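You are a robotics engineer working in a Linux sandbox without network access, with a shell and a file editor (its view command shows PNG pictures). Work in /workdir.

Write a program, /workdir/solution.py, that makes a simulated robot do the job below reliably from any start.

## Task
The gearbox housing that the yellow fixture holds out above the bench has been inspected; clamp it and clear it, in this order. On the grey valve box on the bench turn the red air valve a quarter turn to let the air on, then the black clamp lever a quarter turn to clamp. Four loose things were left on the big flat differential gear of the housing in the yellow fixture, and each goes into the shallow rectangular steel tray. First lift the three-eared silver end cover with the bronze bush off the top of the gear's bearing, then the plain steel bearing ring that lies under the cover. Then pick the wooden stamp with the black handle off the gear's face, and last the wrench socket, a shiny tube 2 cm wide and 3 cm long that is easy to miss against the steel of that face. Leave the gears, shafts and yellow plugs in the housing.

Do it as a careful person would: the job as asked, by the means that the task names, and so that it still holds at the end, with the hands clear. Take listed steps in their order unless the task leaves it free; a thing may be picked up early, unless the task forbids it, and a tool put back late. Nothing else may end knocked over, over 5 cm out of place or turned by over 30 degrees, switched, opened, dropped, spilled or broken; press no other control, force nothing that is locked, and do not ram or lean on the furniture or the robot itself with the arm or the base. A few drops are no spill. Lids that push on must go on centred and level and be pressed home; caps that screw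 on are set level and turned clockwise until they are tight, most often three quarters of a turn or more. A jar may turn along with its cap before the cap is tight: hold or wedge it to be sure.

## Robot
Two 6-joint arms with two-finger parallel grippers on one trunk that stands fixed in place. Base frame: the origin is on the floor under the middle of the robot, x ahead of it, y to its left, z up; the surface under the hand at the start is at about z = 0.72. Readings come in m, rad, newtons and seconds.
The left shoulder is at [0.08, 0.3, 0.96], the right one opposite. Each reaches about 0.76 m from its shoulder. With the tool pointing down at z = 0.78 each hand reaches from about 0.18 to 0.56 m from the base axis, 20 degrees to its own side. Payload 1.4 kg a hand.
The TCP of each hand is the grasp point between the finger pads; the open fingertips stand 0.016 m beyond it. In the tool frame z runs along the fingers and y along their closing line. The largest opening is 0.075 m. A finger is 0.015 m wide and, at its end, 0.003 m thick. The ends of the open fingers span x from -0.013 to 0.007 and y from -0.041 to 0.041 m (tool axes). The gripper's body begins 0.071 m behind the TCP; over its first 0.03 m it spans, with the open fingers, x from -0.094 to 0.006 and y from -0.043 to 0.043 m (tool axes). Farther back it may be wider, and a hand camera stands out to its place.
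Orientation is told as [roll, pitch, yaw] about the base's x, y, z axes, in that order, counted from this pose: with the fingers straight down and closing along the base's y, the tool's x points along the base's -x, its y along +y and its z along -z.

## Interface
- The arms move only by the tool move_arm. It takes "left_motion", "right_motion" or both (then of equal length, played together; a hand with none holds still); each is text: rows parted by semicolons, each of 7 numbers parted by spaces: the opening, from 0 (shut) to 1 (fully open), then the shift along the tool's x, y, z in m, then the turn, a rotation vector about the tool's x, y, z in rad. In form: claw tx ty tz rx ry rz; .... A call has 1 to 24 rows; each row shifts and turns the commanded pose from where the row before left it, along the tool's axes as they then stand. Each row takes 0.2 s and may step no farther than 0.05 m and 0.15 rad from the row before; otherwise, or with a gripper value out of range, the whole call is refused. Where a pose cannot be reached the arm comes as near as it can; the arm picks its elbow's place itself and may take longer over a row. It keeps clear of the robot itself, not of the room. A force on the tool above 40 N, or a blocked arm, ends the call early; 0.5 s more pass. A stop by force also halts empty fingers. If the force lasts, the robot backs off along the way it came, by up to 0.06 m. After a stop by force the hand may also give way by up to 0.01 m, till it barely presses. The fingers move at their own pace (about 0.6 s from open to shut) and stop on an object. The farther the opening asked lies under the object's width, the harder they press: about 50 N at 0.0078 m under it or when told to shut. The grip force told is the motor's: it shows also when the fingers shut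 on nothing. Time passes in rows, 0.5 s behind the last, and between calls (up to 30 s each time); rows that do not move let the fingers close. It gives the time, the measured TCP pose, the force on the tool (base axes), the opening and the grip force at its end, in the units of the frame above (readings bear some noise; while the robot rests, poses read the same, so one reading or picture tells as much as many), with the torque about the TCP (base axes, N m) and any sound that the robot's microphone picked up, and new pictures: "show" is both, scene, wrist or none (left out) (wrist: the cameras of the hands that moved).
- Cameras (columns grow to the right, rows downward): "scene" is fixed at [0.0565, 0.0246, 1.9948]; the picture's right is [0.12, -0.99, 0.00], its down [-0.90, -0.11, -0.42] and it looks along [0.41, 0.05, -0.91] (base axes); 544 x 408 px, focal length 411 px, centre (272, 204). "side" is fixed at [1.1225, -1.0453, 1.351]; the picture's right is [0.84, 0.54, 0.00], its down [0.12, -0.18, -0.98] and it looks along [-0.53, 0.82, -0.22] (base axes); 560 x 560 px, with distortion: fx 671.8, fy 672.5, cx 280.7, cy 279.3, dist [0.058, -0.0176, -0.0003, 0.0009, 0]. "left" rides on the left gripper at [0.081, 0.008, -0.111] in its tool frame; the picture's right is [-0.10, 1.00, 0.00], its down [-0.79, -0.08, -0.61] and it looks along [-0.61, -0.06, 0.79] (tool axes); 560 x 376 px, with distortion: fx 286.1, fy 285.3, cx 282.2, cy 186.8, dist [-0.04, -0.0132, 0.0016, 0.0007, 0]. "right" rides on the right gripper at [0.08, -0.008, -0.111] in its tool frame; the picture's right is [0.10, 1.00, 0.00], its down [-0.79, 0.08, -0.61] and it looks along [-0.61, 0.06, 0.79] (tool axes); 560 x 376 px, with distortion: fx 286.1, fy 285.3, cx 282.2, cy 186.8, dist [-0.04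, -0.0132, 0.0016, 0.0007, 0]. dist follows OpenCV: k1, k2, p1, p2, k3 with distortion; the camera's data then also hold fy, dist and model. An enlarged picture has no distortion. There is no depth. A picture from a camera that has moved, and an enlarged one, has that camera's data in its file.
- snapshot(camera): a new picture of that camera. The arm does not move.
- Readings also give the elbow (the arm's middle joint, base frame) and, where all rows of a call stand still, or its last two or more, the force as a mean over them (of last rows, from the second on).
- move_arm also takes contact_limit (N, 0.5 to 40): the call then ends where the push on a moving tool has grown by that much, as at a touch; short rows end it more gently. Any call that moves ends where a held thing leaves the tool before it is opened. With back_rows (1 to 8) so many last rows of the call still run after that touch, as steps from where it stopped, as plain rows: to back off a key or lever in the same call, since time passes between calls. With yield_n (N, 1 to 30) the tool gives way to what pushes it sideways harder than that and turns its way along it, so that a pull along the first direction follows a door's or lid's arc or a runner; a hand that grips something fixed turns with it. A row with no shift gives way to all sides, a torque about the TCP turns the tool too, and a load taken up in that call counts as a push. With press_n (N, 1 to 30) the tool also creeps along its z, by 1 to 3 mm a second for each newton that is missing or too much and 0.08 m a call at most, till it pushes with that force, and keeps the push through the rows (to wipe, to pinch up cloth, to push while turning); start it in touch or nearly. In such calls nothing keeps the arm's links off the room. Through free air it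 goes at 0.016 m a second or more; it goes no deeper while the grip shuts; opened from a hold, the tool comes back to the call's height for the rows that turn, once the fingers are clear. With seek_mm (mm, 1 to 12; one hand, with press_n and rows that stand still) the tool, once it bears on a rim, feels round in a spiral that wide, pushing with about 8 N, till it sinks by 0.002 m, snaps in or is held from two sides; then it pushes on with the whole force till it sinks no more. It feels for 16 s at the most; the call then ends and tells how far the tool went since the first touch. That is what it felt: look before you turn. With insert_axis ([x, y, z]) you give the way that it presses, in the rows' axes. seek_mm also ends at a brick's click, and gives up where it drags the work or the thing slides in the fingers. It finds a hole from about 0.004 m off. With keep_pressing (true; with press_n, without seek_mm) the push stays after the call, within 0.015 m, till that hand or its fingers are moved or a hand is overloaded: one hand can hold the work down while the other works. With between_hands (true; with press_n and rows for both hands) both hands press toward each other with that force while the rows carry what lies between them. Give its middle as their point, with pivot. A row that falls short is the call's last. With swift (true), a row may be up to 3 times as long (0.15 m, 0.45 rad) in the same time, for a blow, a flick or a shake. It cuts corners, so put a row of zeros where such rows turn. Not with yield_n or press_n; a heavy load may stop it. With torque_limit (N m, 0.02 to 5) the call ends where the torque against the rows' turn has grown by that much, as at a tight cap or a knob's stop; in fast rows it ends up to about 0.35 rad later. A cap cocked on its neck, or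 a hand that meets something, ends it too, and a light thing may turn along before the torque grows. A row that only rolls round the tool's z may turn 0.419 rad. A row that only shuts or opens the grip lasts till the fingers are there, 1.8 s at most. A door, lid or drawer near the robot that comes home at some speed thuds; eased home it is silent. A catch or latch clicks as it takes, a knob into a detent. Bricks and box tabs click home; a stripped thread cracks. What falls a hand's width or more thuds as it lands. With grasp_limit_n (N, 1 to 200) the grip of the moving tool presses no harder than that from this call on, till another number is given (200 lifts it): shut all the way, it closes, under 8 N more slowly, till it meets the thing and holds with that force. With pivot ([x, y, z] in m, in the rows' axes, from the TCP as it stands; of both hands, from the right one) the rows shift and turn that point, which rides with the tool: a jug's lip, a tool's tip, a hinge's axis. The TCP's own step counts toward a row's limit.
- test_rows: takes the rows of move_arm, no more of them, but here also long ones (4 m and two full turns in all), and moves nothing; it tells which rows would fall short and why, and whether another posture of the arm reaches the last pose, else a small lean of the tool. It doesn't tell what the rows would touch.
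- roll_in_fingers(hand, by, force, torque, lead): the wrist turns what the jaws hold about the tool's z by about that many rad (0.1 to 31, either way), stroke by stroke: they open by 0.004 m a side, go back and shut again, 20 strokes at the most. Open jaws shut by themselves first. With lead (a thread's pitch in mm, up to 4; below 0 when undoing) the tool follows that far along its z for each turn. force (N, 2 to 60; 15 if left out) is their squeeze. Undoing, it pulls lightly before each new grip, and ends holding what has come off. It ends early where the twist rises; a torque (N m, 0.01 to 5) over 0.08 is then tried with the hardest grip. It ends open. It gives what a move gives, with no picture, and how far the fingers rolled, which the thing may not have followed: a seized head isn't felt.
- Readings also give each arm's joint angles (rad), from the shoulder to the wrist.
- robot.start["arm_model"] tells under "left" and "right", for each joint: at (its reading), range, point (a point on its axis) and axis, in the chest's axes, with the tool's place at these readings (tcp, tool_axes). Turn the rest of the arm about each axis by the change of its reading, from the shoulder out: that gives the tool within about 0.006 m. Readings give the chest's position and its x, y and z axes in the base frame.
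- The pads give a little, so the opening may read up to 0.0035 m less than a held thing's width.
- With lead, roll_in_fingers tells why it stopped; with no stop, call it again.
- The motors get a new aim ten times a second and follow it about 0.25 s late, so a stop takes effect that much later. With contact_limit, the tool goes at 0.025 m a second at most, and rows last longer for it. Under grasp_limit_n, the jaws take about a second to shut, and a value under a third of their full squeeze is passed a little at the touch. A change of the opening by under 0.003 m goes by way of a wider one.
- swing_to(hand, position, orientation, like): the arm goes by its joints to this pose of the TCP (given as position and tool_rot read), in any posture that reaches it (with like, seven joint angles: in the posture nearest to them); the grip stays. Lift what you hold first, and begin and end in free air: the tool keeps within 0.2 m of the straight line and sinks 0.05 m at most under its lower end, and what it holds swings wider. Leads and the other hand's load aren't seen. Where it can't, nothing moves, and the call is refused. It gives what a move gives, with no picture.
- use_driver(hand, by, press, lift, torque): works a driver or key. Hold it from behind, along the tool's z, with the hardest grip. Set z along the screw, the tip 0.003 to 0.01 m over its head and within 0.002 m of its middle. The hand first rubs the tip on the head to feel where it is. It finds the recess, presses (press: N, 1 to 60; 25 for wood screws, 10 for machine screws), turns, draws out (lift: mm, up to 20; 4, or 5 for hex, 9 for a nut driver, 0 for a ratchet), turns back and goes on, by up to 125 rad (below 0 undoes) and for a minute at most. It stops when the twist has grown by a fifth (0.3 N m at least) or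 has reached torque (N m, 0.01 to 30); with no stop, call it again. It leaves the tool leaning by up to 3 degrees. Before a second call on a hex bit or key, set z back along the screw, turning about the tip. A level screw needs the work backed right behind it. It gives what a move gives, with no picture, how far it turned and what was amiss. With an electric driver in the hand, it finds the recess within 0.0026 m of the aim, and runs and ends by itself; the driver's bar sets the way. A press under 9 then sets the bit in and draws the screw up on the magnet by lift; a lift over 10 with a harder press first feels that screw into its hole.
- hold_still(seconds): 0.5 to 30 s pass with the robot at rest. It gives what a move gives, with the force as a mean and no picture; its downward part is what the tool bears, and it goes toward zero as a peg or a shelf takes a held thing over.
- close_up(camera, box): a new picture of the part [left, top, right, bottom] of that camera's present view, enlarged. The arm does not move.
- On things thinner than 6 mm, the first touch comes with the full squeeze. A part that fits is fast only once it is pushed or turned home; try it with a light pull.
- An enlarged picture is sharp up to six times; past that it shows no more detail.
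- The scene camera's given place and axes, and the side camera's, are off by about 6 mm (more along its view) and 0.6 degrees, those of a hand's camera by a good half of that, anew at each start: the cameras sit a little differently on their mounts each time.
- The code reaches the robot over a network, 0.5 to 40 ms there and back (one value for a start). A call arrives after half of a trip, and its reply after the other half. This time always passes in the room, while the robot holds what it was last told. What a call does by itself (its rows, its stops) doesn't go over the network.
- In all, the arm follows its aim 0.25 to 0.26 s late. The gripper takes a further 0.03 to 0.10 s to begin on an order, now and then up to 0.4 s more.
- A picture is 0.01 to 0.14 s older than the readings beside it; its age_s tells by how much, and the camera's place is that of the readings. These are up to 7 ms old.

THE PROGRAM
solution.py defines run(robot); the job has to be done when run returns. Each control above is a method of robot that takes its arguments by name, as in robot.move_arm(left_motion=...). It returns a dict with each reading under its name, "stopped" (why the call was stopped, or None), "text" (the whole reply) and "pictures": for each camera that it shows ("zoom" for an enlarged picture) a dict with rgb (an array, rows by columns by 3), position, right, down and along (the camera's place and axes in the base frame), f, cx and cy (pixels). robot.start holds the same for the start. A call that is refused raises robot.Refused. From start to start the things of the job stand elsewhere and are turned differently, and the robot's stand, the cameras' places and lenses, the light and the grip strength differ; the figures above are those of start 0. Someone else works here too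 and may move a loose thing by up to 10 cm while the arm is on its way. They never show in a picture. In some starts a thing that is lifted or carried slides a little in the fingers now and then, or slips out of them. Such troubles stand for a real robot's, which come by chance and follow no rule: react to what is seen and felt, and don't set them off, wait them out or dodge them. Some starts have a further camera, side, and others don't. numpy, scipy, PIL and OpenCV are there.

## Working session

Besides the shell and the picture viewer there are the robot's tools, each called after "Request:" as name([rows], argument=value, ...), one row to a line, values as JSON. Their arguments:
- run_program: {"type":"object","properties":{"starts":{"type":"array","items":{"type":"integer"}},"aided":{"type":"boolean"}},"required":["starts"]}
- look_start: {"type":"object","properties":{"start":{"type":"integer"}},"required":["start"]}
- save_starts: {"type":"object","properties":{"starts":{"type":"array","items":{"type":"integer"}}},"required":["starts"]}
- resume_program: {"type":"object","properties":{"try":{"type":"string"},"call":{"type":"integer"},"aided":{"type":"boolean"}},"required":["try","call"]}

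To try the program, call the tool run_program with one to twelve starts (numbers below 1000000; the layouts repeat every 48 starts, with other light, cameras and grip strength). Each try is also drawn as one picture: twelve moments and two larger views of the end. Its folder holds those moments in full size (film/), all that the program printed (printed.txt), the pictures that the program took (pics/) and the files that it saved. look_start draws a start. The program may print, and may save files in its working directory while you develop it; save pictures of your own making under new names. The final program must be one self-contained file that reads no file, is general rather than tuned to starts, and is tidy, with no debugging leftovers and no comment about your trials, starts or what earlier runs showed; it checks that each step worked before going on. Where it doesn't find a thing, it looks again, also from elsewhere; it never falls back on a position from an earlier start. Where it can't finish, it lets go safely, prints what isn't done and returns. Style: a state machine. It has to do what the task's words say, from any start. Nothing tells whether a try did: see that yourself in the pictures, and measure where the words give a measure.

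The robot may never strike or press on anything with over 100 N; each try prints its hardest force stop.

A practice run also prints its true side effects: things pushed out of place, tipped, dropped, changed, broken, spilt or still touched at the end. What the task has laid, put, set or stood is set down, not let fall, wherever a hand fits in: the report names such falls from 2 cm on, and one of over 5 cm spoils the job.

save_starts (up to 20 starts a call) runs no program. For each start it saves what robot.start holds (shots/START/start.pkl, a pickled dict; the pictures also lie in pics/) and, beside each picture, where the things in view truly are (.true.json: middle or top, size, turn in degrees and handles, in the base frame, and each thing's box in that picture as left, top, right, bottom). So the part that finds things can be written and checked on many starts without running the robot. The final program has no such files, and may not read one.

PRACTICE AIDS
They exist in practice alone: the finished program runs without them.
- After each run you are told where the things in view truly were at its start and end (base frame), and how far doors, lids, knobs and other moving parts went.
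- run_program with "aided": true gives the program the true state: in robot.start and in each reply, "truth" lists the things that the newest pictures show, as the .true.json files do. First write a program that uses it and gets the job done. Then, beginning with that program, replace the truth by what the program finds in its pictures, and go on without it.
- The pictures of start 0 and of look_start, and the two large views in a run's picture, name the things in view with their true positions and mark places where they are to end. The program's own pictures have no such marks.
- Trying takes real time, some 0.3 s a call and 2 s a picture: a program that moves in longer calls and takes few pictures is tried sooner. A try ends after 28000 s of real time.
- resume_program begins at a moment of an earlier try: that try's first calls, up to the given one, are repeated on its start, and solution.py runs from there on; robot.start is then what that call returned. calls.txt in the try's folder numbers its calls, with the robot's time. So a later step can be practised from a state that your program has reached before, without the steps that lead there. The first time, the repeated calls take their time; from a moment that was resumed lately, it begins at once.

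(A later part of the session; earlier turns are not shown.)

```bash
cd /workdir; ls; wc -l src/*; cat mk.sh; cat src/60_ways*
```

```text
__pycache__
dev
exp
mk.sh
pics
runs
shots
solution.py
src
start0
  214 src/10_geometry.py
   67 src/20_shapes.py
  244 src/30_vision.py
  303 src/40_arm.py
  222 src/50_cell.py
  264 src/60_ways.py
  442 src/70_job.py
 1756 total
#!/bin/sh
cd /workdir
if [ "$1" = final ]; then cat src/*.py > solution.py; else cat src/*.py dev/debug.py > solution.py; fi
python -m py_compile solution.py && wc -l solution.py


# ---------------------------------------------------------------- ways for the hand that clears the gear

SLOPE = 0.4  # of the way down to a part on the gear
HOLDS = np.array([(11, 0), (8, 1.5), (8, 3), (5, 3), (4, 0)]) / 1000  # of the fingertips: past a part's middle, raised
COLUMN = (0.99, 1.1, 1.27)  # heights of the stops in the free column of air between the robot and the housing


class Grip(NamedTuple):
    part: Part
    pose: Pose
    opening: float
    widths: tuple
    merit: float
    slide: float = 0  # degrees round the gear's axis, for a part that is to be slid aside and not lifted
    pull: float = 0   # metres, for one that is to be drawn nearer


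def best(grips):
    return max(grips, key=lambda grip: grip.merit, default=None)


def tips_at(point, heading, dip, beyond):
    """The pose with the fingertips at the height of a point, and so far beyond it."""
    axes = attitude(heading, dip)
    return Pose(point + level(heading) * beyond - axes @ FINGERTIP, axes)


def way_to(pose):
    """Places of the TCP as it comes down to a grip on the gear."""
    return np.array([pose.moved(back, back * SLOPE).at for back in (0, 0.012, 0.024, 0.04, 0.06)])


def way_from(pose):
    """Poses that draw the open fingers off a part that they have set down."""
    return pose.backed(0.02).moved(up=0.032), pose.moved(0.02, 0.08)


def hovering(pose, back):
    """Drawn back from a grip, at a height where the fingers pass over everything on the gear."""
    return pose.moved(back, FACE_Z + 0.1 - pose.point(FINGERTIP)[2])


def entry(pose):
    """Where the way to a pinch begins."""
    return pose.backed(0.08).moved(up=0.05)


def way_in(pose):
    """Places of the TCP on that way."""
    return np.array([pose.backed(back).at for back in (0.005, 0.015, 0.04, 0.08)] + [entry(pose).at])


def shunned(part, heading):
    return sum(0.005 * math.exp(-((heading - missed) / 12) ** 2) for missed in part.missed)


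class Ways:
    """Chooses poses that the arm reaches and that keep the hand clear of things."""

    def __init__(self, cell, hand):
        self.cell, self.hand = cell, hand
        self.corners = np.sign(level(hand.heading_to(cell.tray.at)) @ cell.tray.axes)[:2]

    def off_housing(self, *poses):
        return self.cell.fixed(BULGES).distance(np.array([pose.point(KNUCKLE) for pose in poses])).min() > 0.065

    def feasible(self, *poses):
        return self.off_housing(*poses) and self.hand.reaches(*poses)

    def before_gear(self, z):
        """A stop in the column. A laden hand keeps its dip as well as it can, so that the part stays level."""
        hand, heading = self.hand, self.hand.heading_to(self.cell.gear.at)
        at = self.cell.gear.at - level(heading) * np.interp(z, [1.15, 1.27], [0.26, 0.23])
        dip = np.interp(z, [0.93, 1.27], [60, 30])
        if hand.laden:
            dip = np.clip(angles_of(hand.pose().axes)[1], np.interp(z, COLUMN[:2], [26, 10]), 60)
        return hand.steepest(np.r_[at[:2], z], heading, dip + np.array([0, -4, 6, -8, 12, *range(-12, -70, -4)]))

    def upward(self):
        return [self.before_gear(z) for z in COLUMN if z > min(self.hand.pose().at[2] - 0.03, COLUMN[1])]

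    def downward(self):
        return [self.before_gear(z) for z in COLUMN[::-1] if z < max(self.hand.pose().at[2] + 0.08, COLUMN[1])]

    def lookouts(self):
        """Raised poses in which the arm hides different parts of the bench."""
        top, hand = self.before_gear(COLUMN[-1]), self.hand
        poses = [top.swung(hand.chain.shoulder, -hand.outward * swing) for swing in (30, 55)]
        return [top] + [pose for pose in poses if abs(angles_of(pose.axes)[0]) < 80 and hand.reaches(pose)]

    def over_gear(self, part):
        hand, at = self.hand, part.thing.at
        poses = [hovering(tips_at(at, hand.heading_to(at), dip, 0.0), 0.09) for dip in (20, 16, 12, 8, 4)]
        return next((pose for pose in poses if hand.reaches(pose.moved(back=-0.02))), poses[-1])

    def over_bench(self, thing):
        """A pose that shows the hand's camera much of a thing on the bench, and keeps a held part well over it."""
        hand, foot, hull, poses = self.hand, thing.footprint()[0], thing.hull(), []
        present = angles_of(hand.pose().axes)[1]
        for back, swing, dip in product((0.1, 0.06, 0.02, -0.04, -0.08), range(-60, 61, 20), range(46, 89, 6)):
            heading = hand.heading_to(foot) + swing
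            pose = Pose(foot - level(heading) * back + UP * 0.16, attitude(heading, dip))
            cost = 0.015 * abs(dip - present) + 4 * abs(back) if hand.laden else 0.004 * abs(dip - 70)
            poses.append((hand.share_in_view(pose, hull) - cost - 0.003 * abs(swing), pose))
        for _, pose in sorted(poses, key=lambda pair: -pair[0]):
            if hand.clearance(*pose, FULL_OPENING, [TRUNK, self.cell.fixed(BULGES)]) > 0.025 and self.feasible(pose):
                return pose
        raise Trouble('the %s hand cannot get over that part of the bench' % hand.side)

    def grips(self, part, headings=None, slide=0, ignored=None):
        """Ways to hold a part that stands on the gear, and to slide it some degrees round the gear's axis.

        Their merit is in the room round the fingers and the camera, a deep hold, and a bent elbow."""
        hand, cell, point = self.hand, self.cell, part.thing.at + UP * part.tips
        straight = hand.heading_to(point)
        loose, housing = [cell.fixed(GEAR), *cell.things_on('gear', part, ignored)], [cell.fixed(BULGES)]
        holds = HOLDS[HOLDS[:, 0] > part.past + 0.0035]
        for heading, (beyond, above) in product(headings or straight + np.arange(-54, 55, 3), holds):
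            for dip in (*range(1, 6), *range(6, 31, 2)):
                pose = tips_at(point + UP * above, heading, dip, beyond)
                ends = [pose.swung(cell.gear.at, angle) for angle in {0, slide}]
                solved = [hand.solve(end) for end in ends]
                if not all(reached for _, reached in solved):
                    break
                room, gap = (min(hand.clearance(way_to(end), end.axes, part.opening, things).min() for end in ends)
                             for things in (loose, housing))
                if room > 0.0 and gap > -0.008:
                    stretch = max(0.7 - min(angles[2] for angles, _ in solved), 0)
                    merit = (min(room, 0.006) + min(3 * gap - 0.004, gap, 0.008) + beyond - above / 2
                             + 2e-4 * min(dip, 20) - 0.12 * stretch ** 2 - 5e-5 * abs(heading - straight))
                    yield Grip(part, pose, part.opening, part.widths, merit - shunned(part, heading), slide)

    def plan_slide(self, part, least):
        """A grip that slides the stamp to where it leaves a part a grip of more than some merit, or None."""
        hand, stamp, centre = self.hand, self.cell.stamp, self.cell.gear.at
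        free, merits = sorted(self.grips(part, ignored=stamp), key=lambda grip: -grip.merit)[:250], {}
        obstacles = [self.cell.fixed(HOUSING), *self.cell.things_on('gear', stamp, part)]
        for sense in (1, -1):
            for angle in sense * np.arange(8, 81, 8):
                slid = stamp.thing.swung(centre, angle)
                if min(thing.distance(slid.hull() + UP * 0.01).min() for thing in obstacles) < 0.006:
                    break
                rooms = [hand.clearance(way_to(grip.pose), grip.pose.axes, grip.opening, [slid]).min() for grip in free]
                merits[angle] = max([-1.0] + [grip.merit + min(room - 0.012, 0) for grip, room in zip(free, rooms)])
        for angle in sorted(merits, key=lambda angle: 1e-4 * abs(angle) - merits[angle]):
            grip = merits[angle] > least and best(self.grips(stamp, slide=angle))
            if grip and grip.merit > 0.018:
                return grip
        return None

    def plan_pull(self, cover):
        """A pinch of the cover's nearest ear from above and below, to draw it a little nearer on the ring, or None."""
        hand, cell, ring, grips = self.hand, self.cell, self.cell.ring.thing, []
        straight, opening = hand.heading_to(ring.at), 0.026
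        pull = 0.013 + (cover.thing.at - ring.at) @ level(straight)
        ear = min((cover.thing.world(np.r_[at, 4] / 1000) for at in EARS.values()), key=level(straight).dot)
        near = [cell.fixed(GEAR + BULGES), *cell.things_on('gear', cover, cell.ring)]
        for swing, roll in product(range(-30, 31, 5), (90, -90)):
            axes = attitude(straight + swing, 2) @ spin(roll)
            places = ear - np.outer(np.arange(0.011, 0.018, 0.001), axes[:, 2])
            free = hand.clearance(places, axes, opening, [ring]) > 0.001
            pose = Pose(places[free.argmax()], axes)
            room = hand.clearance(way_in(pose), axes, opening, near).min()
            if pull > 0.006 and free.any() and room > 0.002 and hand.reaches(pose, entry(pose)):
                grips.append(Grip(cover, pose, opening, (0.005, 0.013), room - 1e-4 * abs(swing), pull=pull))
        return best(grips)

    def plan_grip(self, part):
        """The best grip for a part on the gear; or, where that is cramped, one that makes more room first."""
        cell, grip = self.cell, best(self.grips(part))
        merit = grip.merit if grip else -0.002
        if part is cell.cover and merit < 0.02:
            grip = self.plan_pull(part) or grip
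        if part is cell.ring and cell.stamp.thing and merit < 0.016:
            grip = self.plan_slide(part, merit + 0.002) or grip
        if not grip:
            raise Trouble('there is no room to take the %s' % part.name)
        return grip

    def pinch_poses(self, thing, pinch, dips):
        """Poses with the pads at a pinch and the fingers clear of what the thing lies on, and what each costs."""
        hand, lifts = self.hand, np.arange(0, 0.0085, 0.001)
        straight, ground = hand.heading_to(thing.at), Thing([Solid((-50, 1), 60)], thing.footprint()[0])
        for twist, dip in product(range(0, 360, pinch.every), dips):
            point = thing.world((level(twist) * pinch.radius + UP * pinch.z) / 1000)
            across = thing.axes @ spin(twist) @ pinch.closing
            across *= math.copysign(1, across @ level(straight + 90))
            heading, roll = bearing(across) - 90, math.degrees(math.atan2(across[2], np.linalg.norm(across[:2])))
            axes = attitude(heading, dip, roll)
            places = point - axes @ PAD + UP * lifts[:, None]
            free = np.minimum(hand.clearance(places, axes, pinch.width / 1000 + 0.003, [thing, ground]),
                              hand.clearance(places, axes, pinch.opening(), [ground])) > -0.001
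            if abs(roll) < 50 and free.any():
                cost = 1e-4 * abs(roll) + 4e-5 * abs(wrap(heading - straight))
                cost += 0.3 * lifts[free.argmax()] + 3e-5 * abs(dip - np.mean(dips))
                yield Pose(places[free.argmax()], axes), cost

    def plan_pinch(self, part):
        """The way to take up a fallen part, as it lies, that leaves the most room round the hand."""
        hand, cell, grips = self.hand, self.cell, []
        if part.thing.at[2] > HIGH_UP:
            dips, margin, near = range(0, 41, 5), -0.006, [cell.fixed(GEAR), *cell.things_on('gear')]
        else:
            dips, margin = range(48, 91, 6), 0.01
            near = [cell.fixed(BLUE_TRAY), Thing(TRAY_WALLS, cell.tray.at, cell.tray.yaw), cell.box, *cell.levers,
                    *cell.things_on('tray')]
        for rank, pinch in enumerate(part.pinches):
            width, opening = pinch.width / 1000, pinch.opening()
            for pose, cost in self.pinch_poses(part.thing, pinch, dips):
                if self.feasible(pose, entry(pose)):
                    way = way_in(pose)
                    room = min(hand.clearance(way, pose.axes, opening, [part.thing, *near]).min(),
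                               hand.clearance(way, pose.axes, opening, [TRUNK, cell.fixed(BULGES)]).min() - margin)
                    if room > 0.001:
                        merit = min(room, 0.008) - cost - 0.002 * rank - shunned(part, angles_of(pose.axes)[0])
                        grips.append(Grip(part, pose, opening, (max(width - 0.008, EMPTY), width + 0.008), merit))
        if not grips:
            raise Trouble('there is no room to take up the %s' % part.name)
        return best(grips)

    def spots_for(self, part, tray, bounds):
        """The best spots for a part in a tray, and their merits: towards its corner, with room left for the rest."""
        spots = np.array([(x, y, 4) for x in range(-60, 61, 6) for y in range(-80, 81, 8)]) / 1000
        bias, spots = 0.06 * spots[:, :2] @ (self.corners * part.corner), tray.world(spots)
        room = np.min([thing.distance(spots + UP * 0.005) for thing in bounds], axis=0)
        room[TRUNK.distance(spots + UP * 0.12) < 0.065] = -1
        apart, size = np.linalg.norm(spots[:, None] - spots, axis=2), part.thing.footprint()[1]
        free, least = np.minimum(room, apart - size), np.minimum(room - size, 0.008)
        for other in (thing.footprint()[1] for thing in self.cell.things_on('gear')):
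            then = np.argmax(np.minimum(free - other, 0.008) + 0.06 * apart, axis=1)
            least = np.minimum(least, free[np.arange(len(spots)), then] - other)
            free = np.minimum(free, apart[then] - other)
        merits = np.minimum(room - size, 0.01) + 2 * least + bias
        top = np.argsort(-merits)[:40]
        return spots[top], merits[top]

    def plan_place(self, grip, tray):
        """A pose that sets a held part down in a tray, and the part as it will then lie."""
        hand, cell, part = self.hand, self.cell, grip.part
        foot, (held, steep, roll) = part.thing.footprint()[0], angles_of(grip.pose.axes)
        tips = grip.pose.point(FINGERTIP) - foot - level(held) * part.runs_on * (part.thing is part.stood)
        tips[2] = max(tips[2] - 0.001, 0.002)
        laid = cell.things_on('tray')
        bounds = [Thing(TRAY_WALLS, tray.at, tray.yaw), *(thing.plinth(12) for thing in laid)]
        (spots, merits), plans = self.spots_for(part, tray, bounds), []
        for swing, dip in product(range(-90, 91, 15), range(28, 89, 4)):
            heading = hand.heading_to(tray.at) + swing
            axes = attitude(heading, dip, roll)
            places = spots + spin(heading - held) @ tips - axes @ FINGERTIP
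            gaps = hand.clearance(places, axes, grip.opening, [*bounds, *laid, cell.box, *cell.levers])
            for first, up in product((Pose(places[0], axes), hand.as_read(Pose(places[0], axes))), (0.0, 0.08)):
                raised = places - places[0] + first.at + UP * up
                gaps = np.minimum(gaps, hand.clearance(raised, first.axes, grip.opening, [TRUNK]) - 0.004)
            most = min(places[0, 2] + (axes @ hand.mount.at)[2] - 0.018 - BENCH_Z, 0.008)
            tilt = abs(dip - steep)
            cost = max(2e-4 * tilt, 2e-3 * (tilt - 36)) + 5e-5 * abs(swing) + 3 * shunned(part, heading)
            scores = merits + np.minimum(gaps, most) - cost
            plans += [(score, Pose(at, axes), heading, spot) for score, at, spot in zip(scores, places, spots)]
        for _, pose, heading, spot in sorted(plans, key=lambda plan: -plan[0])[:2000]:
            if self.feasible(*way_from(pose), pose.moved(up=0.08), pose):
                return pose, part.thing.swung(foot, heading - held).shifted(spot - foot)
        raise Trouble('the tray is out of reach')
```

```bash
cd /workdir; cat src/70_job*
```

```text
# ---------------------------------------------------------------- the job

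class Lever(NamedTuple):
    name: str
    sense: int   # 1 if it is turned anticlockwise, -1 if clockwise
    stop: float  # where it points when turned, in degrees from the valve box's x axis


LEVERS = [Lever('red air valve', 1, 0), Lever('black clamp lever', -1, -90)]
MOST_TRIES = 8


class Job:
    """A state machine: each state does one step, checks it, and returns the next state."""

    def __init__(self, robot):
        self.robot = robot
        self.hands = [Hand(robot, 'left'), Hand(robot, 'right')]
        self.cell = Cell(robot, self.hands)
        self.hand = self.ways = self.grip = None
        self.turned = 0
        self.tries = 0  # of the present state, for the present lever or part

    def run(self):
        state, visits = self.survey, collections.Counter()
        while state:
            step = state.__name__, self.turned, self.cell.next_part()
            visits[step] = self.tries = visits[step] + 1
            try:
                state = state() if self.tries <= MOST_TRIES else self.give_up()
            except (Trouble, self.robot.Refused) as trouble:
                print('Setback: %s.' % trouble)
                state = self.recover
        left = [*LEVERS[self.turned:], *(part for part in self.cell.parts if part.place != 'tray')]
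        print('Not done: the %s.' % ', the '.join(step.name for step in left) if left else 'All done.')

    # ---- states: finding the work

    def survey(self):
        cell = self.cell
        for name, find in (('valve box', cell.find_box), ('gear', cell.find_gear), ('tray', cell.find_tray)):
            if not any(map(find, cell.views())):
                raise Trouble('the %s is not in sight' % name)
        self.hand, picker = (min(self.hands, key=lambda hand: np.linalg.norm(hand.chain.shoulder - at))
                             for at in (cell.box.world(BLACK_PIVOT / 2), cell.gear.at))
        self.ways = Ways(cell, picker)
        return self.view_levers

    def look_again(self):
        """Swing the hands aside, outward and inward by turns, for new views."""
        for hand in self.hands:
            heading = hand.outward * (35 if self.tries % 2 else -25)
            hand.travel(Pose(hand.chain.shoulder + level(heading) * 0.23 - UP * 0.05, attitude(heading, 85)))
        self.cell.overview()
        return self.survey

    def resume(self):
        """Go on with what is left."""
        part = self.cell.next_part()
        if self.turned < len(LEVERS):
            return self.view_levers
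        if part is None:
            return self.withdraw
        if self.hand.laden:
            return self.carry
        return self.view_gear if part.place == 'gear' else self.search

    # ---- states: the levers

    def view_levers(self):
        """See how far the lever that is next has been turned."""
        hand, cell, (name, _, stop) = self.hand, self.cell, LEVERS[self.turned]
        hand.site, hand.claw = 'levers', 0.0
        middle = cell.box.world(BLACK_PIVOT / 2)
        heading = hand.heading_to(middle) + 8 * (self.tries // 3) * (-1) ** self.tries
        hand.travel(hand.steepest(middle - level(heading) * 0.08 + UP * 0.115, heading, range(62, 41, -4)), lead=0.0)
        view = hand.register([cell.box])
        home = Thing(cell.levers[self.turned].shape, cell.levers[self.turned].at, cell.box.yaw + stop)
        (handle,), fit = seek(view, [home], 0.0, 95)
        if fit.tint < 0.3:
            raise Trouble('the %s is not in sight' % name)
        cell.levers[self.turned] = handle
        if abs(wrap(handle.yaw - home.yaw)) < 1 + self.tries:
            self.turned += 1
        return self.turn_lever if self.turned < len(LEVERS) else self.leave_levers

    def turn_lever(self):
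        """Push the next lever round to its stop with the shut fingers."""
        hand, handle, (_, sense, stop) = self.hand, self.cell.levers[self.turned], LEVERS[self.turned]
        home = Thing(handle.shape, handle.at, self.cell.box.yaw + stop)
        heading = hand.heading_to(handle.at)
        axes = hand.steepest(handle.at + level(heading) * 0.05 + UP * 0.05, heading, range(66, 45, -4)).axes
        angles = handle.yaw + sense * np.arange(-60, sense * wrap(home.yaw - handle.yaw) + 10, 2)
        arc = np.array([handle.at + level(angle) * 0.046 + UP * 0.009 - axes[:, 2] * 0.013 for angle in angles])
        first = max(np.argmax(hand.clearance(arc, axes, 0.0, [handle]) < 0.010) - 1, 0)
        last = first + np.argmax(hand.clearance(arc[first:], axes, 0.0, [home]) < 0.0) + 3
        hand.stroke([Pose(at, axes) for at in arc[first:last + 1]])
        return self.view_levers

    def leave_levers(self):
        """Hand over to the arm that is nearer to the gear."""
        hand, self.hand = self.hand, self.ways.hand
        hand.site, hand.claw = None, 1.0
        if hand is not self.hand:
            heading = hand.outward * 50
            hand.travel(Pose(hand.chain.shoulder + level(heading) * 0.3 + UP * 0.02, attitude(heading, 80)))
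        return self.view_bench

    # ---- states: taking a part off the gear

    def view_bench(self):
        """Note how the bench looks, so that a part that falls on it will stand out."""
        for _ in self.overviews():
            self.cell.keep_backdrop()
        return self.meet_tray

    def meet_tray(self):
        """Learn the hand's error at the tray while nothing in the fingers blocks its view."""
        self.view_tray(*self.ways.downward())
        return self.resume

    def view_gear(self):
        """Rise before the housing and find the parts that are still on the gear."""
        hand, cell, part = self.hand, self.cell, self.cell.next_part()
        hand.site, hand.claw = 'gear', part.opening / FULL_OPENING
        hand.travel(*self.ways.upward())
        cell.overview()
        above = cell.close_up(cell.gear.at, 0.13)
        bare = (cell.cover, cell.stamp) if part is cell.cover else cell.parts
        seen = [other for other in bare if other.place == 'gear' and cell.find_on_gear(other, above)]
        view = self.register_gear()
        if part not in seen and not cell.find_on_gear(part, view):
            return self.search
        hand.travel(self.ways.over_gear(part))
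        self.register_gear()
        return self.choose_grip

    def choose_grip(self):
        self.grip = self.ways.plan_grip(self.cell.next_part())
        return self.draw_nearer if self.grip.pull else self.approach

    def draw_nearer(self):
        """Slide the cover a little towards the robot, so that the hand can take it with its camera off the housing."""
        hand, grip = self.hand, self.grip
        hand.claw = grip.opening / FULL_OPENING
        hand.travel(hand.pose().moved(0.04), entry(grip.pose))
        for back in (0.06, 0.035):
            hand.follow([grip.pose.backed(back)], back / 4)
            self.register_gear()
        self.reach_in()
        hand.creep(grip.pose.moved(grip.pull + 0.003), lead=0.0)
        hand.open_to(grip.opening)
        hand.creep(grip.pose.backed(0.05))
        hand.travel(entry(grip.pose))
        grip.part.thing = grip.part.stood = grip.part.thing.shifted(-level(grip.pose.heading()) * grip.pull)
        return self.view_gear

    def approach(self):
        """Come near in stages, with the camera above the housing's rim, and look at each."""
        hand, cell, part = self.hand, self.cell, self.grip.part
        hand.claw = self.grip.opening / FULL_OPENING
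        hand.travel(hovering(self.grip.pose, 0.08))
        for back in (0.055, 0.034):
            pose = self.grip.pose.moved(back, back * SLOPE)
            hand.follow([pose.moved(up=max(FACE_Z + 0.004 - pose.point(hand.mount.at)[2], 0))], back / 4)
            _, fit = seek(self.register_gear(), [part.thing], 0.002, 0, [cell.gear, *cell.things_on('gear', part)], 500)
            if part is not cell.socket and fit.edges < 0.17:
                part.thing = None if self.grip.slide else part.thing
                raise Trouble('the %s is not where it was' % part.name)
            headings = [pose.heading() + swing for swing in (-2, 0, 2)]
            self.grip = best(self.ways.grips(part, headings, self.grip.slide)) or self.grip
        return self.close_in

    def close_in(self):
        """Slide the open fingers round the part, a little high, lower them, and shut them."""
        hand, part, goal = self.hand, self.grip.part, self.grip.pose
        ahead, high = level(goal.heading()), goal.tipped(1.3)
        hand.creep(high.moved(0.018, 0.005))
        hand.aim(high.moved(0.018, 0.005).at)
        for _ in range(3):
            if (high.at - hand.pose().at) @ ahead > 0.003:
                hand.creep(high)
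        hand.aim(goal.at)
        miss, beyond = hand.pose().at - goal.at, (goal.point(FINGERTIP) - part.thing.at) @ ahead
        self.shut(beyond + miss @ ahead > part.past and np.linalg.norm(np.cross(miss, ahead)) < 0.007)
        return self.slide_aside if self.grip.slide else self.lift

    def slide_aside(self):
        """Take the stamp round the gear's face in short steps, for as long as the hand keeps to its way."""
        hand, stamp, centre, start = self.hand, self.cell.stamp, self.cell.gear.at, self.hand.pose()
        for angle in np.linspace(0, self.grip.slide, abs(self.grip.slide) // 8 + 1)[1:]:
            goal = start.swung(centre, angle)
            hand.creep(goal)
            if np.linalg.norm(hand.pose().at - goal.at) > 0.008:
                break
        hand.aim(goal.at)
        hand.open_to(self.grip.opening)
        hand.creep(hand.pose().moved(0.05, 0.03))
        stamp.thing = stamp.thing.swung(centre, angle)
        return self.view_gear

    def lift(self):
        """The joints give way under the load, so it takes some goes until the part is free.

        A cover or ring that has sunk off its seat is raised that much more, to pass over the stamp."""
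        hand, part, start = self.hand, self.grip.part, self.hand.pose()
        hand.laden, part.place = True, 'astray'
        for _ in range(4):
            if hand.pose().at[2] < start.at[2] + 0.013:
                hand.creep(start.moved(0.007, 0.022), lead=0.045)
        if hand.site == 'gear':
            sunk = max(FACE_Z + SEAT - part.thing.footprint()[0][2], 0) * (part in self.cell.parts[:2])
            way = [start.moved(back, up + sunk) for back, up in ((0.007, 0.022), (0.04, 0.047), (0.11, 0.07))]
            hand.travel(*way, self.ways.before_gear(COLUMN[-1]), lead=0.04)
        else:
            hand.travel(entry(start))
        self.check_hold()
        return self.carry if hand.site == 'gear' else self.lay_down

    # ---- states: into the tray

    def carry(self):
        """Find the tray anew."""
        self.hand.anchor()
        if not any(map(self.cell.find_tray, self.overviews())):
            raise Trouble('the tray is not in sight')
        return self.lay_down

    def lay_down(self):
        """Go straight over the part's place if the tray will be in view from there, and else by way of a wider view."""
        hand, tray, way = self.hand, self.cell.tray, self.ways.downward()
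        hand.site = 'tray'
        place, laid = self.ways.plan_place(self.grip, tray)
        above = place.moved(up=0.08)
        if self.tries > 2:
            self.grip.part.missed.append(place.heading())
        if self.tries > 1 or hand.share_in_view(above, tray.hull()) < 0.3:
            self.view_tray(*way)
            way = []
        hand.travel(*way, above)
        self.check_hold()
        if hand.share_in_view(hand.pose(), tray.hull()) > 0.2:
            self.register_tray()
        try:
            self.set_down(place)
        except Trouble:
            self.grip.part.missed.append(place.heading())
            raise
        self.grip.part.thing = laid
        return self.check_laid

    def check_laid(self):
        cell, part = self.cell, self.grip.part
        (part.thing,), fit = seek(self.view_tray(), [part.thing], 0.03, 30, cell.things_on('tray'), 6000)
        if fit.edges > 0.2 and cell.in_tray(part.thing):
            part.place = 'tray'
        return self.resume

    def withdraw(self):
        self.hand.site, self.hand.claw = None, 1.0
        self.hand.travel(*self.ways.downward())

    # ---- states: after a setback

    def recover(self):
        if self.hand is None:
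            return self.look_again
        self.back_out()
        return self.resume

    def search(self):
        """Look for a part that is not where it was; failing that, have another look at the gear."""
        cell, part = self.cell, self.cell.next_part()
        found = len(part.searches) < 5 and cell.find_fallen(part, self.likely_spots(part))
        part.searches.append(found)
        if found:
            return self.view_astray if part.place == 'astray' else self.resume
        if part.searches.count(False) > 1:
            return self.give_up
        part.place, part.thing = 'gear', part.stood
        return self.view_gear

    def view_astray(self):
        """Look at a fallen part from near, and decide how to pinch it unless it has landed in the tray."""
        hand, part = self.hand, self.cell.next_part()
        hand.claw, high = 1.0, part.thing.at[2] > HIGH_UP
        if high:
            hand.site = 'gear'
            hand.travel(*self.ways.upward())
            self.register_gear()
        else:
            self.view_tray(*self.ways.downward())
        try:
            if high:
                hand.travel(self.ways.over_gear(part))
            else:
                hand.travel(*self.ways.downward(), self.ways.over_bench(part.thing))
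                spot = np.r_[part.thing.footprint()[0][:2], BENCH_Z]
                part.thing = self.cell.recognise(hand.look(), part, spot, 0.025)[0] or part.thing
            self.track(part, *((0.01, 8, 0.015, 0.25) if high else (0.02, 8, 0.006, 0.33)))
            if not high and self.cell.in_tray(part.thing):
                part.place = 'tray'
                return self.resume
            self.grip = self.ways.plan_pinch(part)
        except Trouble:
            part.ruled_out.append(part.thing)
            raise
        return self.pinch

    def pinch(self):
        """Come at a fallen part along the fingers, mending the aim from the hand's pictures, and shut them."""
        hand, part, goal = self.hand, self.grip.part, self.grip.pose
        hand.claw = self.grip.opening / FULL_OPENING
        hand.travel(entry(goal))
        for back in (0.07, 0.04):
            hand.follow([goal.backed(back)], back / 4)
            goal = Pose(goal.at + self.track(part, back / 6, 0, back / 15, 0.25), goal.axes)
        self.grip = self.grip._replace(pose=goal)
        self.reach_in()
        return self.lift

    def give_up(self):
        """Back out, and set what the hand holds down on the bench before the housing."""
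        with contextlib.suppress(Trouble, self.robot.Refused):
            if self.hand:
                self.back_out()
            if self.hand and self.hand.laden:
                way = self.ways.downward()
                self.hand.travel(*way)
                self.set_down(self.ways.plan_place(self.grip, Thing(TRAY, np.r_[way[-1].at[:2], BENCH_Z]))[0])

    # ---- what the states share

    def overviews(self):
        """New overviews, with the raised arm swung farther out of the way for each."""
        for pose in self.ways.lookouts():
            way = [*self.ways.upward()[:-1], pose]
            if np.linalg.norm(pose.at - self.hand.pose().at) > 0.06:
                self.hand.travel(*way)
            yield self.cell.overview()

    def likely_spots(self, part):
        """Where a part may have got to, each with a reach. A lying socket is too like the gear to be told on it."""
        cell = self.cell
        for view in self.overviews():
            cell.find_tray(view)
            yield from ((spot, 0.03) for spot in islice(cell.changes(part), 4))
        if part.thing and part.thing.at[2] < HIGH_UP:
            yield np.r_[part.thing.footprint()[0][:2], BENCH_Z], 0.04
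        if part is not cell.socket:
            yield cell.gear.at, 0.09

    def register_gear(self):
        cell = self.cell
        small = cell.things_on('gear', cell.cover, cell.ring, cell.stamp)
        return self.hand.register([cell.gear, *cell.things_on('gear', cell.socket)], small)

    def register_tray(self):
        view = self.hand.register([self.cell.tray, self.cell.box, *self.cell.levers])
        if seek(view, [self.cell.tray], 0.002, samples=500)[1].edges < 0.17:
            del self.hand.beliefs['tray']
            raise Trouble('the tray is not where it was')
        return view

    def view_tray(self, *way):
        self.hand.site = 'tray'
        self.hand.travel(*way, self.ways.over_bench(self.cell.tray))
        return self.register_tray()

    def track(self, part, reach, swing, rise, least):
        """Find a fallen part again in the hand's picture. Gives how far it is from where it was thought to be."""
        before, others = part.thing.at, [self.cell.gear, *self.cell.things_on('gear')]
        (part.thing,), fit = seek(self.hand.look(), [part.thing], reach, swing, others, 20000, rise=rise)
        if fit.edges < least:
            raise Trouble('the %s is not where it was' % part.name)
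        return part.thing.at - before

    def holding(self):
        """Whether the jaws are as wide as the grip should have them, or hold anything at all in the air."""
        width, (least, most) = self.hand.width(), self.grip.widths
        aloft = np.linalg.norm(self.hand.pose().at - self.grip.pose.at) > 0.02
        return least < width < most or aloft and width > EMPTY

    def check_hold(self):
        if not self.holding():
            raise Trouble('the %s has left the fingers' % self.grip.part.name)

    def reach_in(self):
        """Go the last of the way to the grip along the fingers, and shut them."""
        hand, goal = self.hand, self.grip.pose
        for pose in (goal.backed(0.025), goal.backed(0.01), goal):
            hand.creep(pose)
            hand.aim(pose.at)
            if np.linalg.norm(hand.pose().at - pose.at) > 0.012:
                break
        self.shut(np.linalg.norm(hand.pose().at - goal.at) < 0.009)

    def shut(self, arrived):
        """At first only far enough to feel the part, so that one that gives way is not flung off."""
        for width in (self.grip.widths[0] - 0.001, 0.0):
            if arrived:
                self.hand.open_to(width)
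            if not (arrived and self.holding()):
                self.grip.part.missed.append(self.grip.pose.heading())
                raise Trouble('the fingers did not get the %s' % self.grip.part.name)

    def set_down(self, place):
        """Lower the held part until its edge is down, let it swing flat in a light grip, and let go."""
        hand, grip = self.hand, self.grip
        tilt = angles_of(place.axes)[1] - angles_of(grip.pose.axes)[1]
        edge = grip.part.thing.footprint()[1] * abs(math.sin(math.radians(tilt)))
        for height in (0.06, edge + 0.028, edge):
            hand.creep(place.moved(up=height))
        with contextlib.suppress(Trouble):
            hand.creep(place.moved(up=-0.006), lead=0.0, grasp_limit_n=6)
        hand.laden = False
        hand.open_to(grip.opening)
        off, clear = way_from(place)
        hand.creep(off, lead=0.0)
        hand.travel(clear)

    def back_out(self):
        """Let go of anything but a lifted part, and draw the hand into free air."""
        hand = self.hand
        if hand.laden:
            hand.open_to(0.0)
            hand.laden = self.holding()
        if not hand.laden and self.grip and EMPTY < hand.width() < self.grip.opening - 0.003:
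            hand.open_to(self.grip.opening)
        pose = hand.pose()
        if pose.at[2] > HIGH_UP and np.linalg.norm((pose.at - self.cell.gear.at)[:2]) < 0.15:
            hand.creep(pose.moved(0.02, 0.012), pose.moved(0.08, 0.045), lead=0.0)
        elif pose.at[2] < BENCH_Z + 0.13:
            hand.creep(pose.backed(0.03).moved(up=0.05), lead=0.0)
        elif not self.ways.off_housing(pose):
            hand.creep(pose.moved(0.04), lead=0.0)


def run(robot):
    Job(robot).run()
```

```bash
cd /workdir; cat src/10_geometry.py src/20_shapes.py
```

```text
"""Turns the air valve and the clamp lever, then clears four loose parts off the gear into the steel tray.

Things are found by fitting outlines of their shapes to the pictures. The joints are too soft to trust their readings,
so each hand measures its own error by looking at the things that it is about to work on."""
import collections
import contextlib
import copy
import math
import re
from dataclasses import dataclass, field
from itertools import islice, product
from typing import NamedTuple

import cv2
import numpy as np
from scipy.spatial.transform import Rotation

UP = np.array([0.0, 0.0, 1.0])
TOOL_DOWN = np.diag([-1.0, 1.0, -1.0])
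WRIST = np.array([-0.045, 0.0, -0.24])  # in the tool's axes
KNUCKLE = np.array([-0.09, 0.0, -0.17])  # the wrist's motor, which stands out ahead of steep fingers


# ---------------------------------------------------------------- geometry

def rot(vector):
    return cv2.Rodrigues(np.asarray(vector, float))[0]


def rotvec(matrix):
    return Rotation.from_matrix(matrix).as_rotvec()


def level(angle):
    """The level unit vector at a heading in degrees."""
    return np.array([math.cos(math.radians(angle)), math.sin(math.radians(angle)), 0.0])


def bearing(vector):
    return math.degrees(math.atan2(vector[1], vector[0]))


def wrap(angle):
    return (angle + 180.0) % 360.0 - 180.0


def spin(angle):
    return rot(UP * math.radians(angle))


def attitude(heading, dip, roll=0.0):
    """Tool axes with the fingers along a heading, dipping below the horizon, and the jaws rolled from level."""
    return Rotation.from_euler('ZXY', [heading, roll, dip - 90.0], degrees=True).as_matrix() @ TOOL_DOWN


def angles_of(axes):
    """The heading, dip and roll of tool axes."""
    heading, roll, pitch = Rotation.from_matrix(axes @ TOOL_DOWN).as_euler('ZXY', degrees=True)
    return heading, pitch + 90.0, roll


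def squared(axes):
    """The rotation nearest to rounded axes."""
    u, _, vt = np.linalg.svd(axes)
    return u @ vt


class Pose(NamedTuple):
    at: np.ndarray
    axes: np.ndarray

    def point(self, local):
        return self.at + self.axes @ local

    def outward(self, local):
        return Pose(self.point(local.at), self.axes @ local.axes)

    def inward(self, other):
        return Pose((other.at - self.at) @ self.axes, self.axes.T @ other.axes)

    def heading(self):
        """Where the fingers point, or the hand faces if they point down."""
        return bearing(self.axes[:, 2] + self.axes[:, 0] * self.axes[2, 2])

    def moved(self, back=0.0, up=0.0):
        """Drawn back level, and raised."""
        return Pose(self.at - level(self.heading()) * back + UP * up, self.axes)

    def backed(self, distance):
        """Drawn back along the fingers."""
        return Pose(self.at - self.axes[:, 2] * distance, self.axes)

    def tipped(self, angle):
        """With the fingers turned up about the wrist."""
        turn = rot([0.0, -math.radians(angle), 0.0])
        return self.outward(Pose(WRIST - turn @ WRIST, turn))

    def swung(self, centre, angle):
        return Pose(centre + spin(angle) @ (self.at - centre), spin(angle) @ self.axes)


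def sample_line(line, spacing):
    """Evenly spaced points of a polyline, each with a second point a little farther on."""
    run = np.r_[0, np.cumsum(np.linalg.norm(np.diff(line, axis=0), axis=1))]
    count = max(1, round(run[-1] / spacing))
    steps = (np.arange(count)[:, None] + 0.5) * run[-1] / count + [0.0, 3e-4]
    return np.stack([np.interp(steps, run, line[:, k]) for k in range(3)], -1)


class Solid:
    """An upright prism or cone, in millimetres: a rectangle grown by a radius that may taper from foot to top.

    `seen` names the edges that show in pictures: foot, top, sides."""

    def __init__(self, z, radius=0.0, half=(0, 0), at=(0, 0), seen='fts', tint=None, filled=True, turn=0,
                 arc=(0, 360), bore=0.0):
        self.z, self.radius, self.bore, self.half, self.at = (np.broadcast_to(pair, 2) / 1000.0
                                                              for pair in (z, radius, bore, half, at))
        self.seen, self.tint, self.filled, self.axes = seen, tint, filled, spin(turn)[:2, :2]
        self.middle = np.r_[self.at, self.z.mean()]
        angles = np.radians(np.linspace(*arc, 73) + 0.01)
        rays = np.stack([np.cos(angles), np.sin(angles)], 1)
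        self.loops = [np.c_[(np.sign(rays) * self.half + size * rays) @ self.axes.T + self.at, np.full(73, height)]
                      for sizes in (self.radius, self.bore)[:1 + self.bore.any()]
                      for size, height in zip(sizes, self.z)]

    def edges(self, eye, spacing):
        foot, top = self.loops[:2]
        shown = [line for line, key in zip(self.loops, 'ftft') if key in self.seen]
        if 's' in self.seen:
            sight, middle = foot + top - 2 * eye, self.middle - eye
            spread = sight @ np.cross(middle, UP) / (sight @ middle)
            shown += [np.array([foot[i], top[i]]) for i in (spread.argmin(), spread.argmax())]
        return np.concatenate([sample_line(line, spacing) for line in shown])

    def distance(self, points):
        flat = np.abs((points[..., :2] - self.at) @ self.axes) - self.half
        x, y, z = flat[..., 0], flat[..., 1], points[..., 2]
        out = np.hypot(np.maximum(x, 0), np.maximum(y, 0)) + np.minimum(np.maximum(x, y), 0)
        across = out - np.interp(z, self.z, self.radius)
        if self.bore.any():
            across = np.maximum(across, np.interp(z, self.z, self.bore) - out)
        along = np.maximum(self.z[0] - z, z - self.z[1])
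        return np.where(along > 0, np.hypot(np.maximum(across, 0), along), np.maximum(across, along))


class Wire:
    """An edge through given points, in millimetres."""
    seen, tint, filled, middle = True, None, False, np.zeros(3)

    def __init__(self, points):
        self.points = np.array(points) / 1000.0

    def edges(self, eye, spacing):
        return sample_line(self.points, spacing)


class Thing:
    """A shape in some place: `at` is the origin of its solids, `turn` a heading in degrees or the shape's axes."""

    def __init__(self, shape, at, turn=0.0):
        self.shape, self.at = shape, np.array(at, float)
        self.axes = turn if np.ndim(turn) else spin(turn)
        self.yaw, self.upright = bearing(self.axes[:, 0]), self.axes[2, 2] > 0.99

    def world(self, local):
        return self.at + np.asarray(local, float) @ self.axes.T

    def local(self, points):
        return (points - self.at) @ self.axes

    def hull(self):
        return self.world(np.concatenate([line for solid in self.shape for line in solid.loops]))

    def footprint(self):
        """The middle of the circle that it stands in, at the height of its lowest point, and that circle's radius."""
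        hull = self.hull()
        middle, radius = cv2.minEnclosingCircle(np.float32(hull[:, :2] * 1000))
        return np.r_[np.divide(middle, 1000), hull[:, 2].min()], radius / 1000

    def plinth(self, height):
        """A disc over its footprint, so many millimetres high."""
        at, size = self.footprint()
        return Thing([Solid((-20, height), 1000 * size)], at)

    def shifted(self, shift):
        return Thing(self.shape, self.at + shift, self.axes)

    def swung(self, centre, angle):
        return Thing(self.shape, *Pose(self.at, self.axes).swung(centre, angle))

    def distance(self, points):
        local = self.local(points)
        return np.min([s.distance(local) for s in self.shape if s.filled] + [np.ones(local.shape[:-1])], axis=0)

    def hides(self, points, eye):
        sight = (eye - points) / np.linalg.norm(eye - points, axis=1, keepdims=True)
        rays = self.local(points[:, None] + sight[:, None] * np.geomspace(0.002, 0.13, 20)[:, None])
        hidden = np.zeros(len(points), bool)
        for solid in self.shape:
            if solid.filled:
                near = np.abs(rays[..., 2] - solid.middle[2]) < np.ptp(solid.z) / 2
                hidden[np.nonzero(near)[0][solid.distance(rays[near]) < -0.0003]] = True
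        return hidden

    def sketch(self, view, pixels):
        """Pairs of neighbouring points on the edges, with the tint and a spot inside the solid that each is on.

        Tints count only while the thing stands upright."""
        spacing = pixels * np.linalg.norm(self.at - view.eye) / view.f
        parts = [(solid, solid.edges(self.local(view.eye), spacing)) for solid in self.shape if solid.seen]
        return (self.world(np.concatenate([pairs for _, pairs in parts])),
                np.array([solid.tint if self.upright else None for solid, pairs in parts for _ in pairs]),
                self.world(np.concatenate([0.6 * pairs[:, 0] + 0.4 * solid.middle for solid, pairs in parts])))


# ---------------------------------------------------------------- shapes, in millimetres

def mark(z, radius=0.0, half=(0, 0), at=(0, 0), **more):
    """An outline that shows in pictures and takes no room."""
    return Solid(z, radius, half, at, seen='t', filled=False, **more)


BENCH_Z = 0.72
FACE_Z = 1.161
HIGH_UP = 1.1  # what is higher than this is on the housing
BOX_HEIGHT = 0.055
SEAT = 0.040

GEAR = [Solid((-30, 0), 92, seen='t'), mark(0, 82), Solid((-1, 9), (65, 62), seen='t'), mark(9, 55),
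        Solid((17, 20), 35.5, seen='fs'), Solid((20, 36), (35.5, 31), seen='ts'), Solid((9, 40), 27, seen='s')]
BOLTS = [(78, 106), (4, 115), (-46, 105), (-93, 68), (-113, -32), (-92, -74), (-41, -122), (3, -158)]
HOUSING = ([Solid((-200, -2), 111, seen=''), Solid((-20, -2), 15, (12, 0), (-117, 9), seen='', turn=-4),
            mark(-2, 104, arc=(90, 215)), mark(-2, 7, at=(-130, 9)), mark(-2, 15, at=(-129, 9), arc=(85, 265)),
            Solid((-200, -2), 1, (110, 45), (10, -120), seen='', turn=-42),
            Solid((-30, 30), 31, at=(55, -114), seen=''), Solid((30, 100), 10, at=(55, -114), seen=''),
            Solid((-30, 26), 31, at=(131, 12), seen='')]
           + [mark(-2, 4.5, at=bolt) for bolt in BOLTS]
           + [mark(-2, 9.5, at=bolt, arc=bearing(bolt) + np.array([-80, 80])) for bolt in BOLTS]
           + [Solid((-30, -2), 3, at=bolt, seen='') for bolt in BOLTS])
BULGES = ([solid for solid in HOUSING if solid.filled]
          + [Solid((-200, -2), radius, at=at, seen='')
             for radius, at in (*zip((11, 11, 10, 11, 16, 13, 16, 16), BOLTS), (113, (0, 0)), (42, (-73, 33)),
                                (15, (-130, 9)), (15, (-117, 8)))])
RING = [Solid((0, 16), 34.3, bore=(31, 25.7))]
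EARS = {angle: 40 * level(angle)[:2] for angle in (0, 120, 240)}
COVER = ([Solid((0, 8.5), 35, bore=15), Solid((8.5, 19), 27, bore=15), Solid((19, 31), 14.7, bore=11.7, tint='tan')]
         + [Solid((0, 8.5), 9, at=at, seen='ft', arc=(angle - 110, angle + 110)) for angle, at in EARS.items()]
         + [mark(z, 4.8, at=at) for at in EARS.values() for z in (0, 8.5)])
STAMP = [Solid((0, 3.5), 0, (24, 12), seen='f'), Solid((3.5, 18), 1, (24, 12), tint='tan'),
         Solid((18, 41), (7, 6.2), seen='s'), Solid((41, 54), (6.2, 12.3), seen='s'),
         Solid((54, 60), (12.3, 13), seen='s'), Solid((60, 68), (13, 8.3), seen='ts')]
SOCKET = [Solid((0, 28), 9.5)]
TRAY = [Solid((0, 25), 12, (73, 93), filled=False, seen='t'), mark(2, 6, (73, 93))]
VALVE_BOX = [Solid((-55, 0), 3, (66, 121), (25, -90)), mark(0, 0, (7.5, 40), (-31.5, -20)),
             mark(0, 0, (7.5, 45), (-31.5, -150)), Solid((-41, -11), 0, (0, 75), (-45.5, -90), filled=False)]


def lever(tint):
    return [Solid((0, 22), 10.5, seen='fs', tint=tint), Solid((14, 32), 2, (33.5, 3.5), (26, 0), tint=tint)]


FINGER_EDGES = [[(4.4, 41.2, 16.3), (4.4, 45, -8.7), (4.4, 61, -46.7)], [(4.4, 37.3, 13.3), (4.4, 42, -54.5)],
                [(1.4, 38.5, 17.3), (-1.6, 38, 16.5), (-7.6, 38, 14.3), (-19.6, 38.5, 2.3), (-32.8, 39, -12.7),
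                 (-48, 40.4, -29)], [(4.4, 45, -61.2), (4.4, 60, -60.9)]]
OPEN_FINGERS = [Wire(np.array(edge) * [1, side, 1]) for edge in FINGER_EDGES for side in (1, -1)]
FINGER_SECTIONS = [(15, -8, 3.5), (8, -14, 4.5), (0, -21, 6), (-9, -29, 7.5), (-20, -39, 12), (-32, -50, 17),
                   (-46, -62, 23.5), (-60, -70, 23.5)]  # place along the finger, upper edge, thickness
GRIPPER_BODY = np.array(list(product((0.006, -0.094), (-0.045, 0.045), (-0.068, -0.1))))
FULL_OPENING = 0.075
EMPTY = 0.0015  # the most that the jaws read when they are shut on nothing
FINGERTIP = np.array([0.0065, 0.0, 0.016])  # its lower corner
PAD = np.array([-0.002, 0.0, 0.006])
BLACK_PIVOT = np.array([0.0, -0.125, 0.0])
TRAY_WALLS = [Solid((0, 25), 1, half, at, seen='') for side in (1, -1)
              for half, at in (((2, 104), (82 * side, 0)), ((84, 2), (0, 102 * side)))]
BENCH = [Solid((-470, -441), 0, (215, 450), (-170, -275), seen='')]  # its front part, from the gear's face
BLUE_TRAY = ([Solid((-441, -423), 1, (3, 170), (-114, -59), seen='')]
             + [Solid((-441, -415), 27, at=(-67, y), seen='') for y in (61, -19, -99, -179)])
TRUNK = Thing([Solid((820, 905), 10, (125, 420), (50, 0), seen='')]
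              + [Solid((905, 1010), 60, at=(70, 300 * side), seen='') for side in (1, -1)], np.zeros(3))
```

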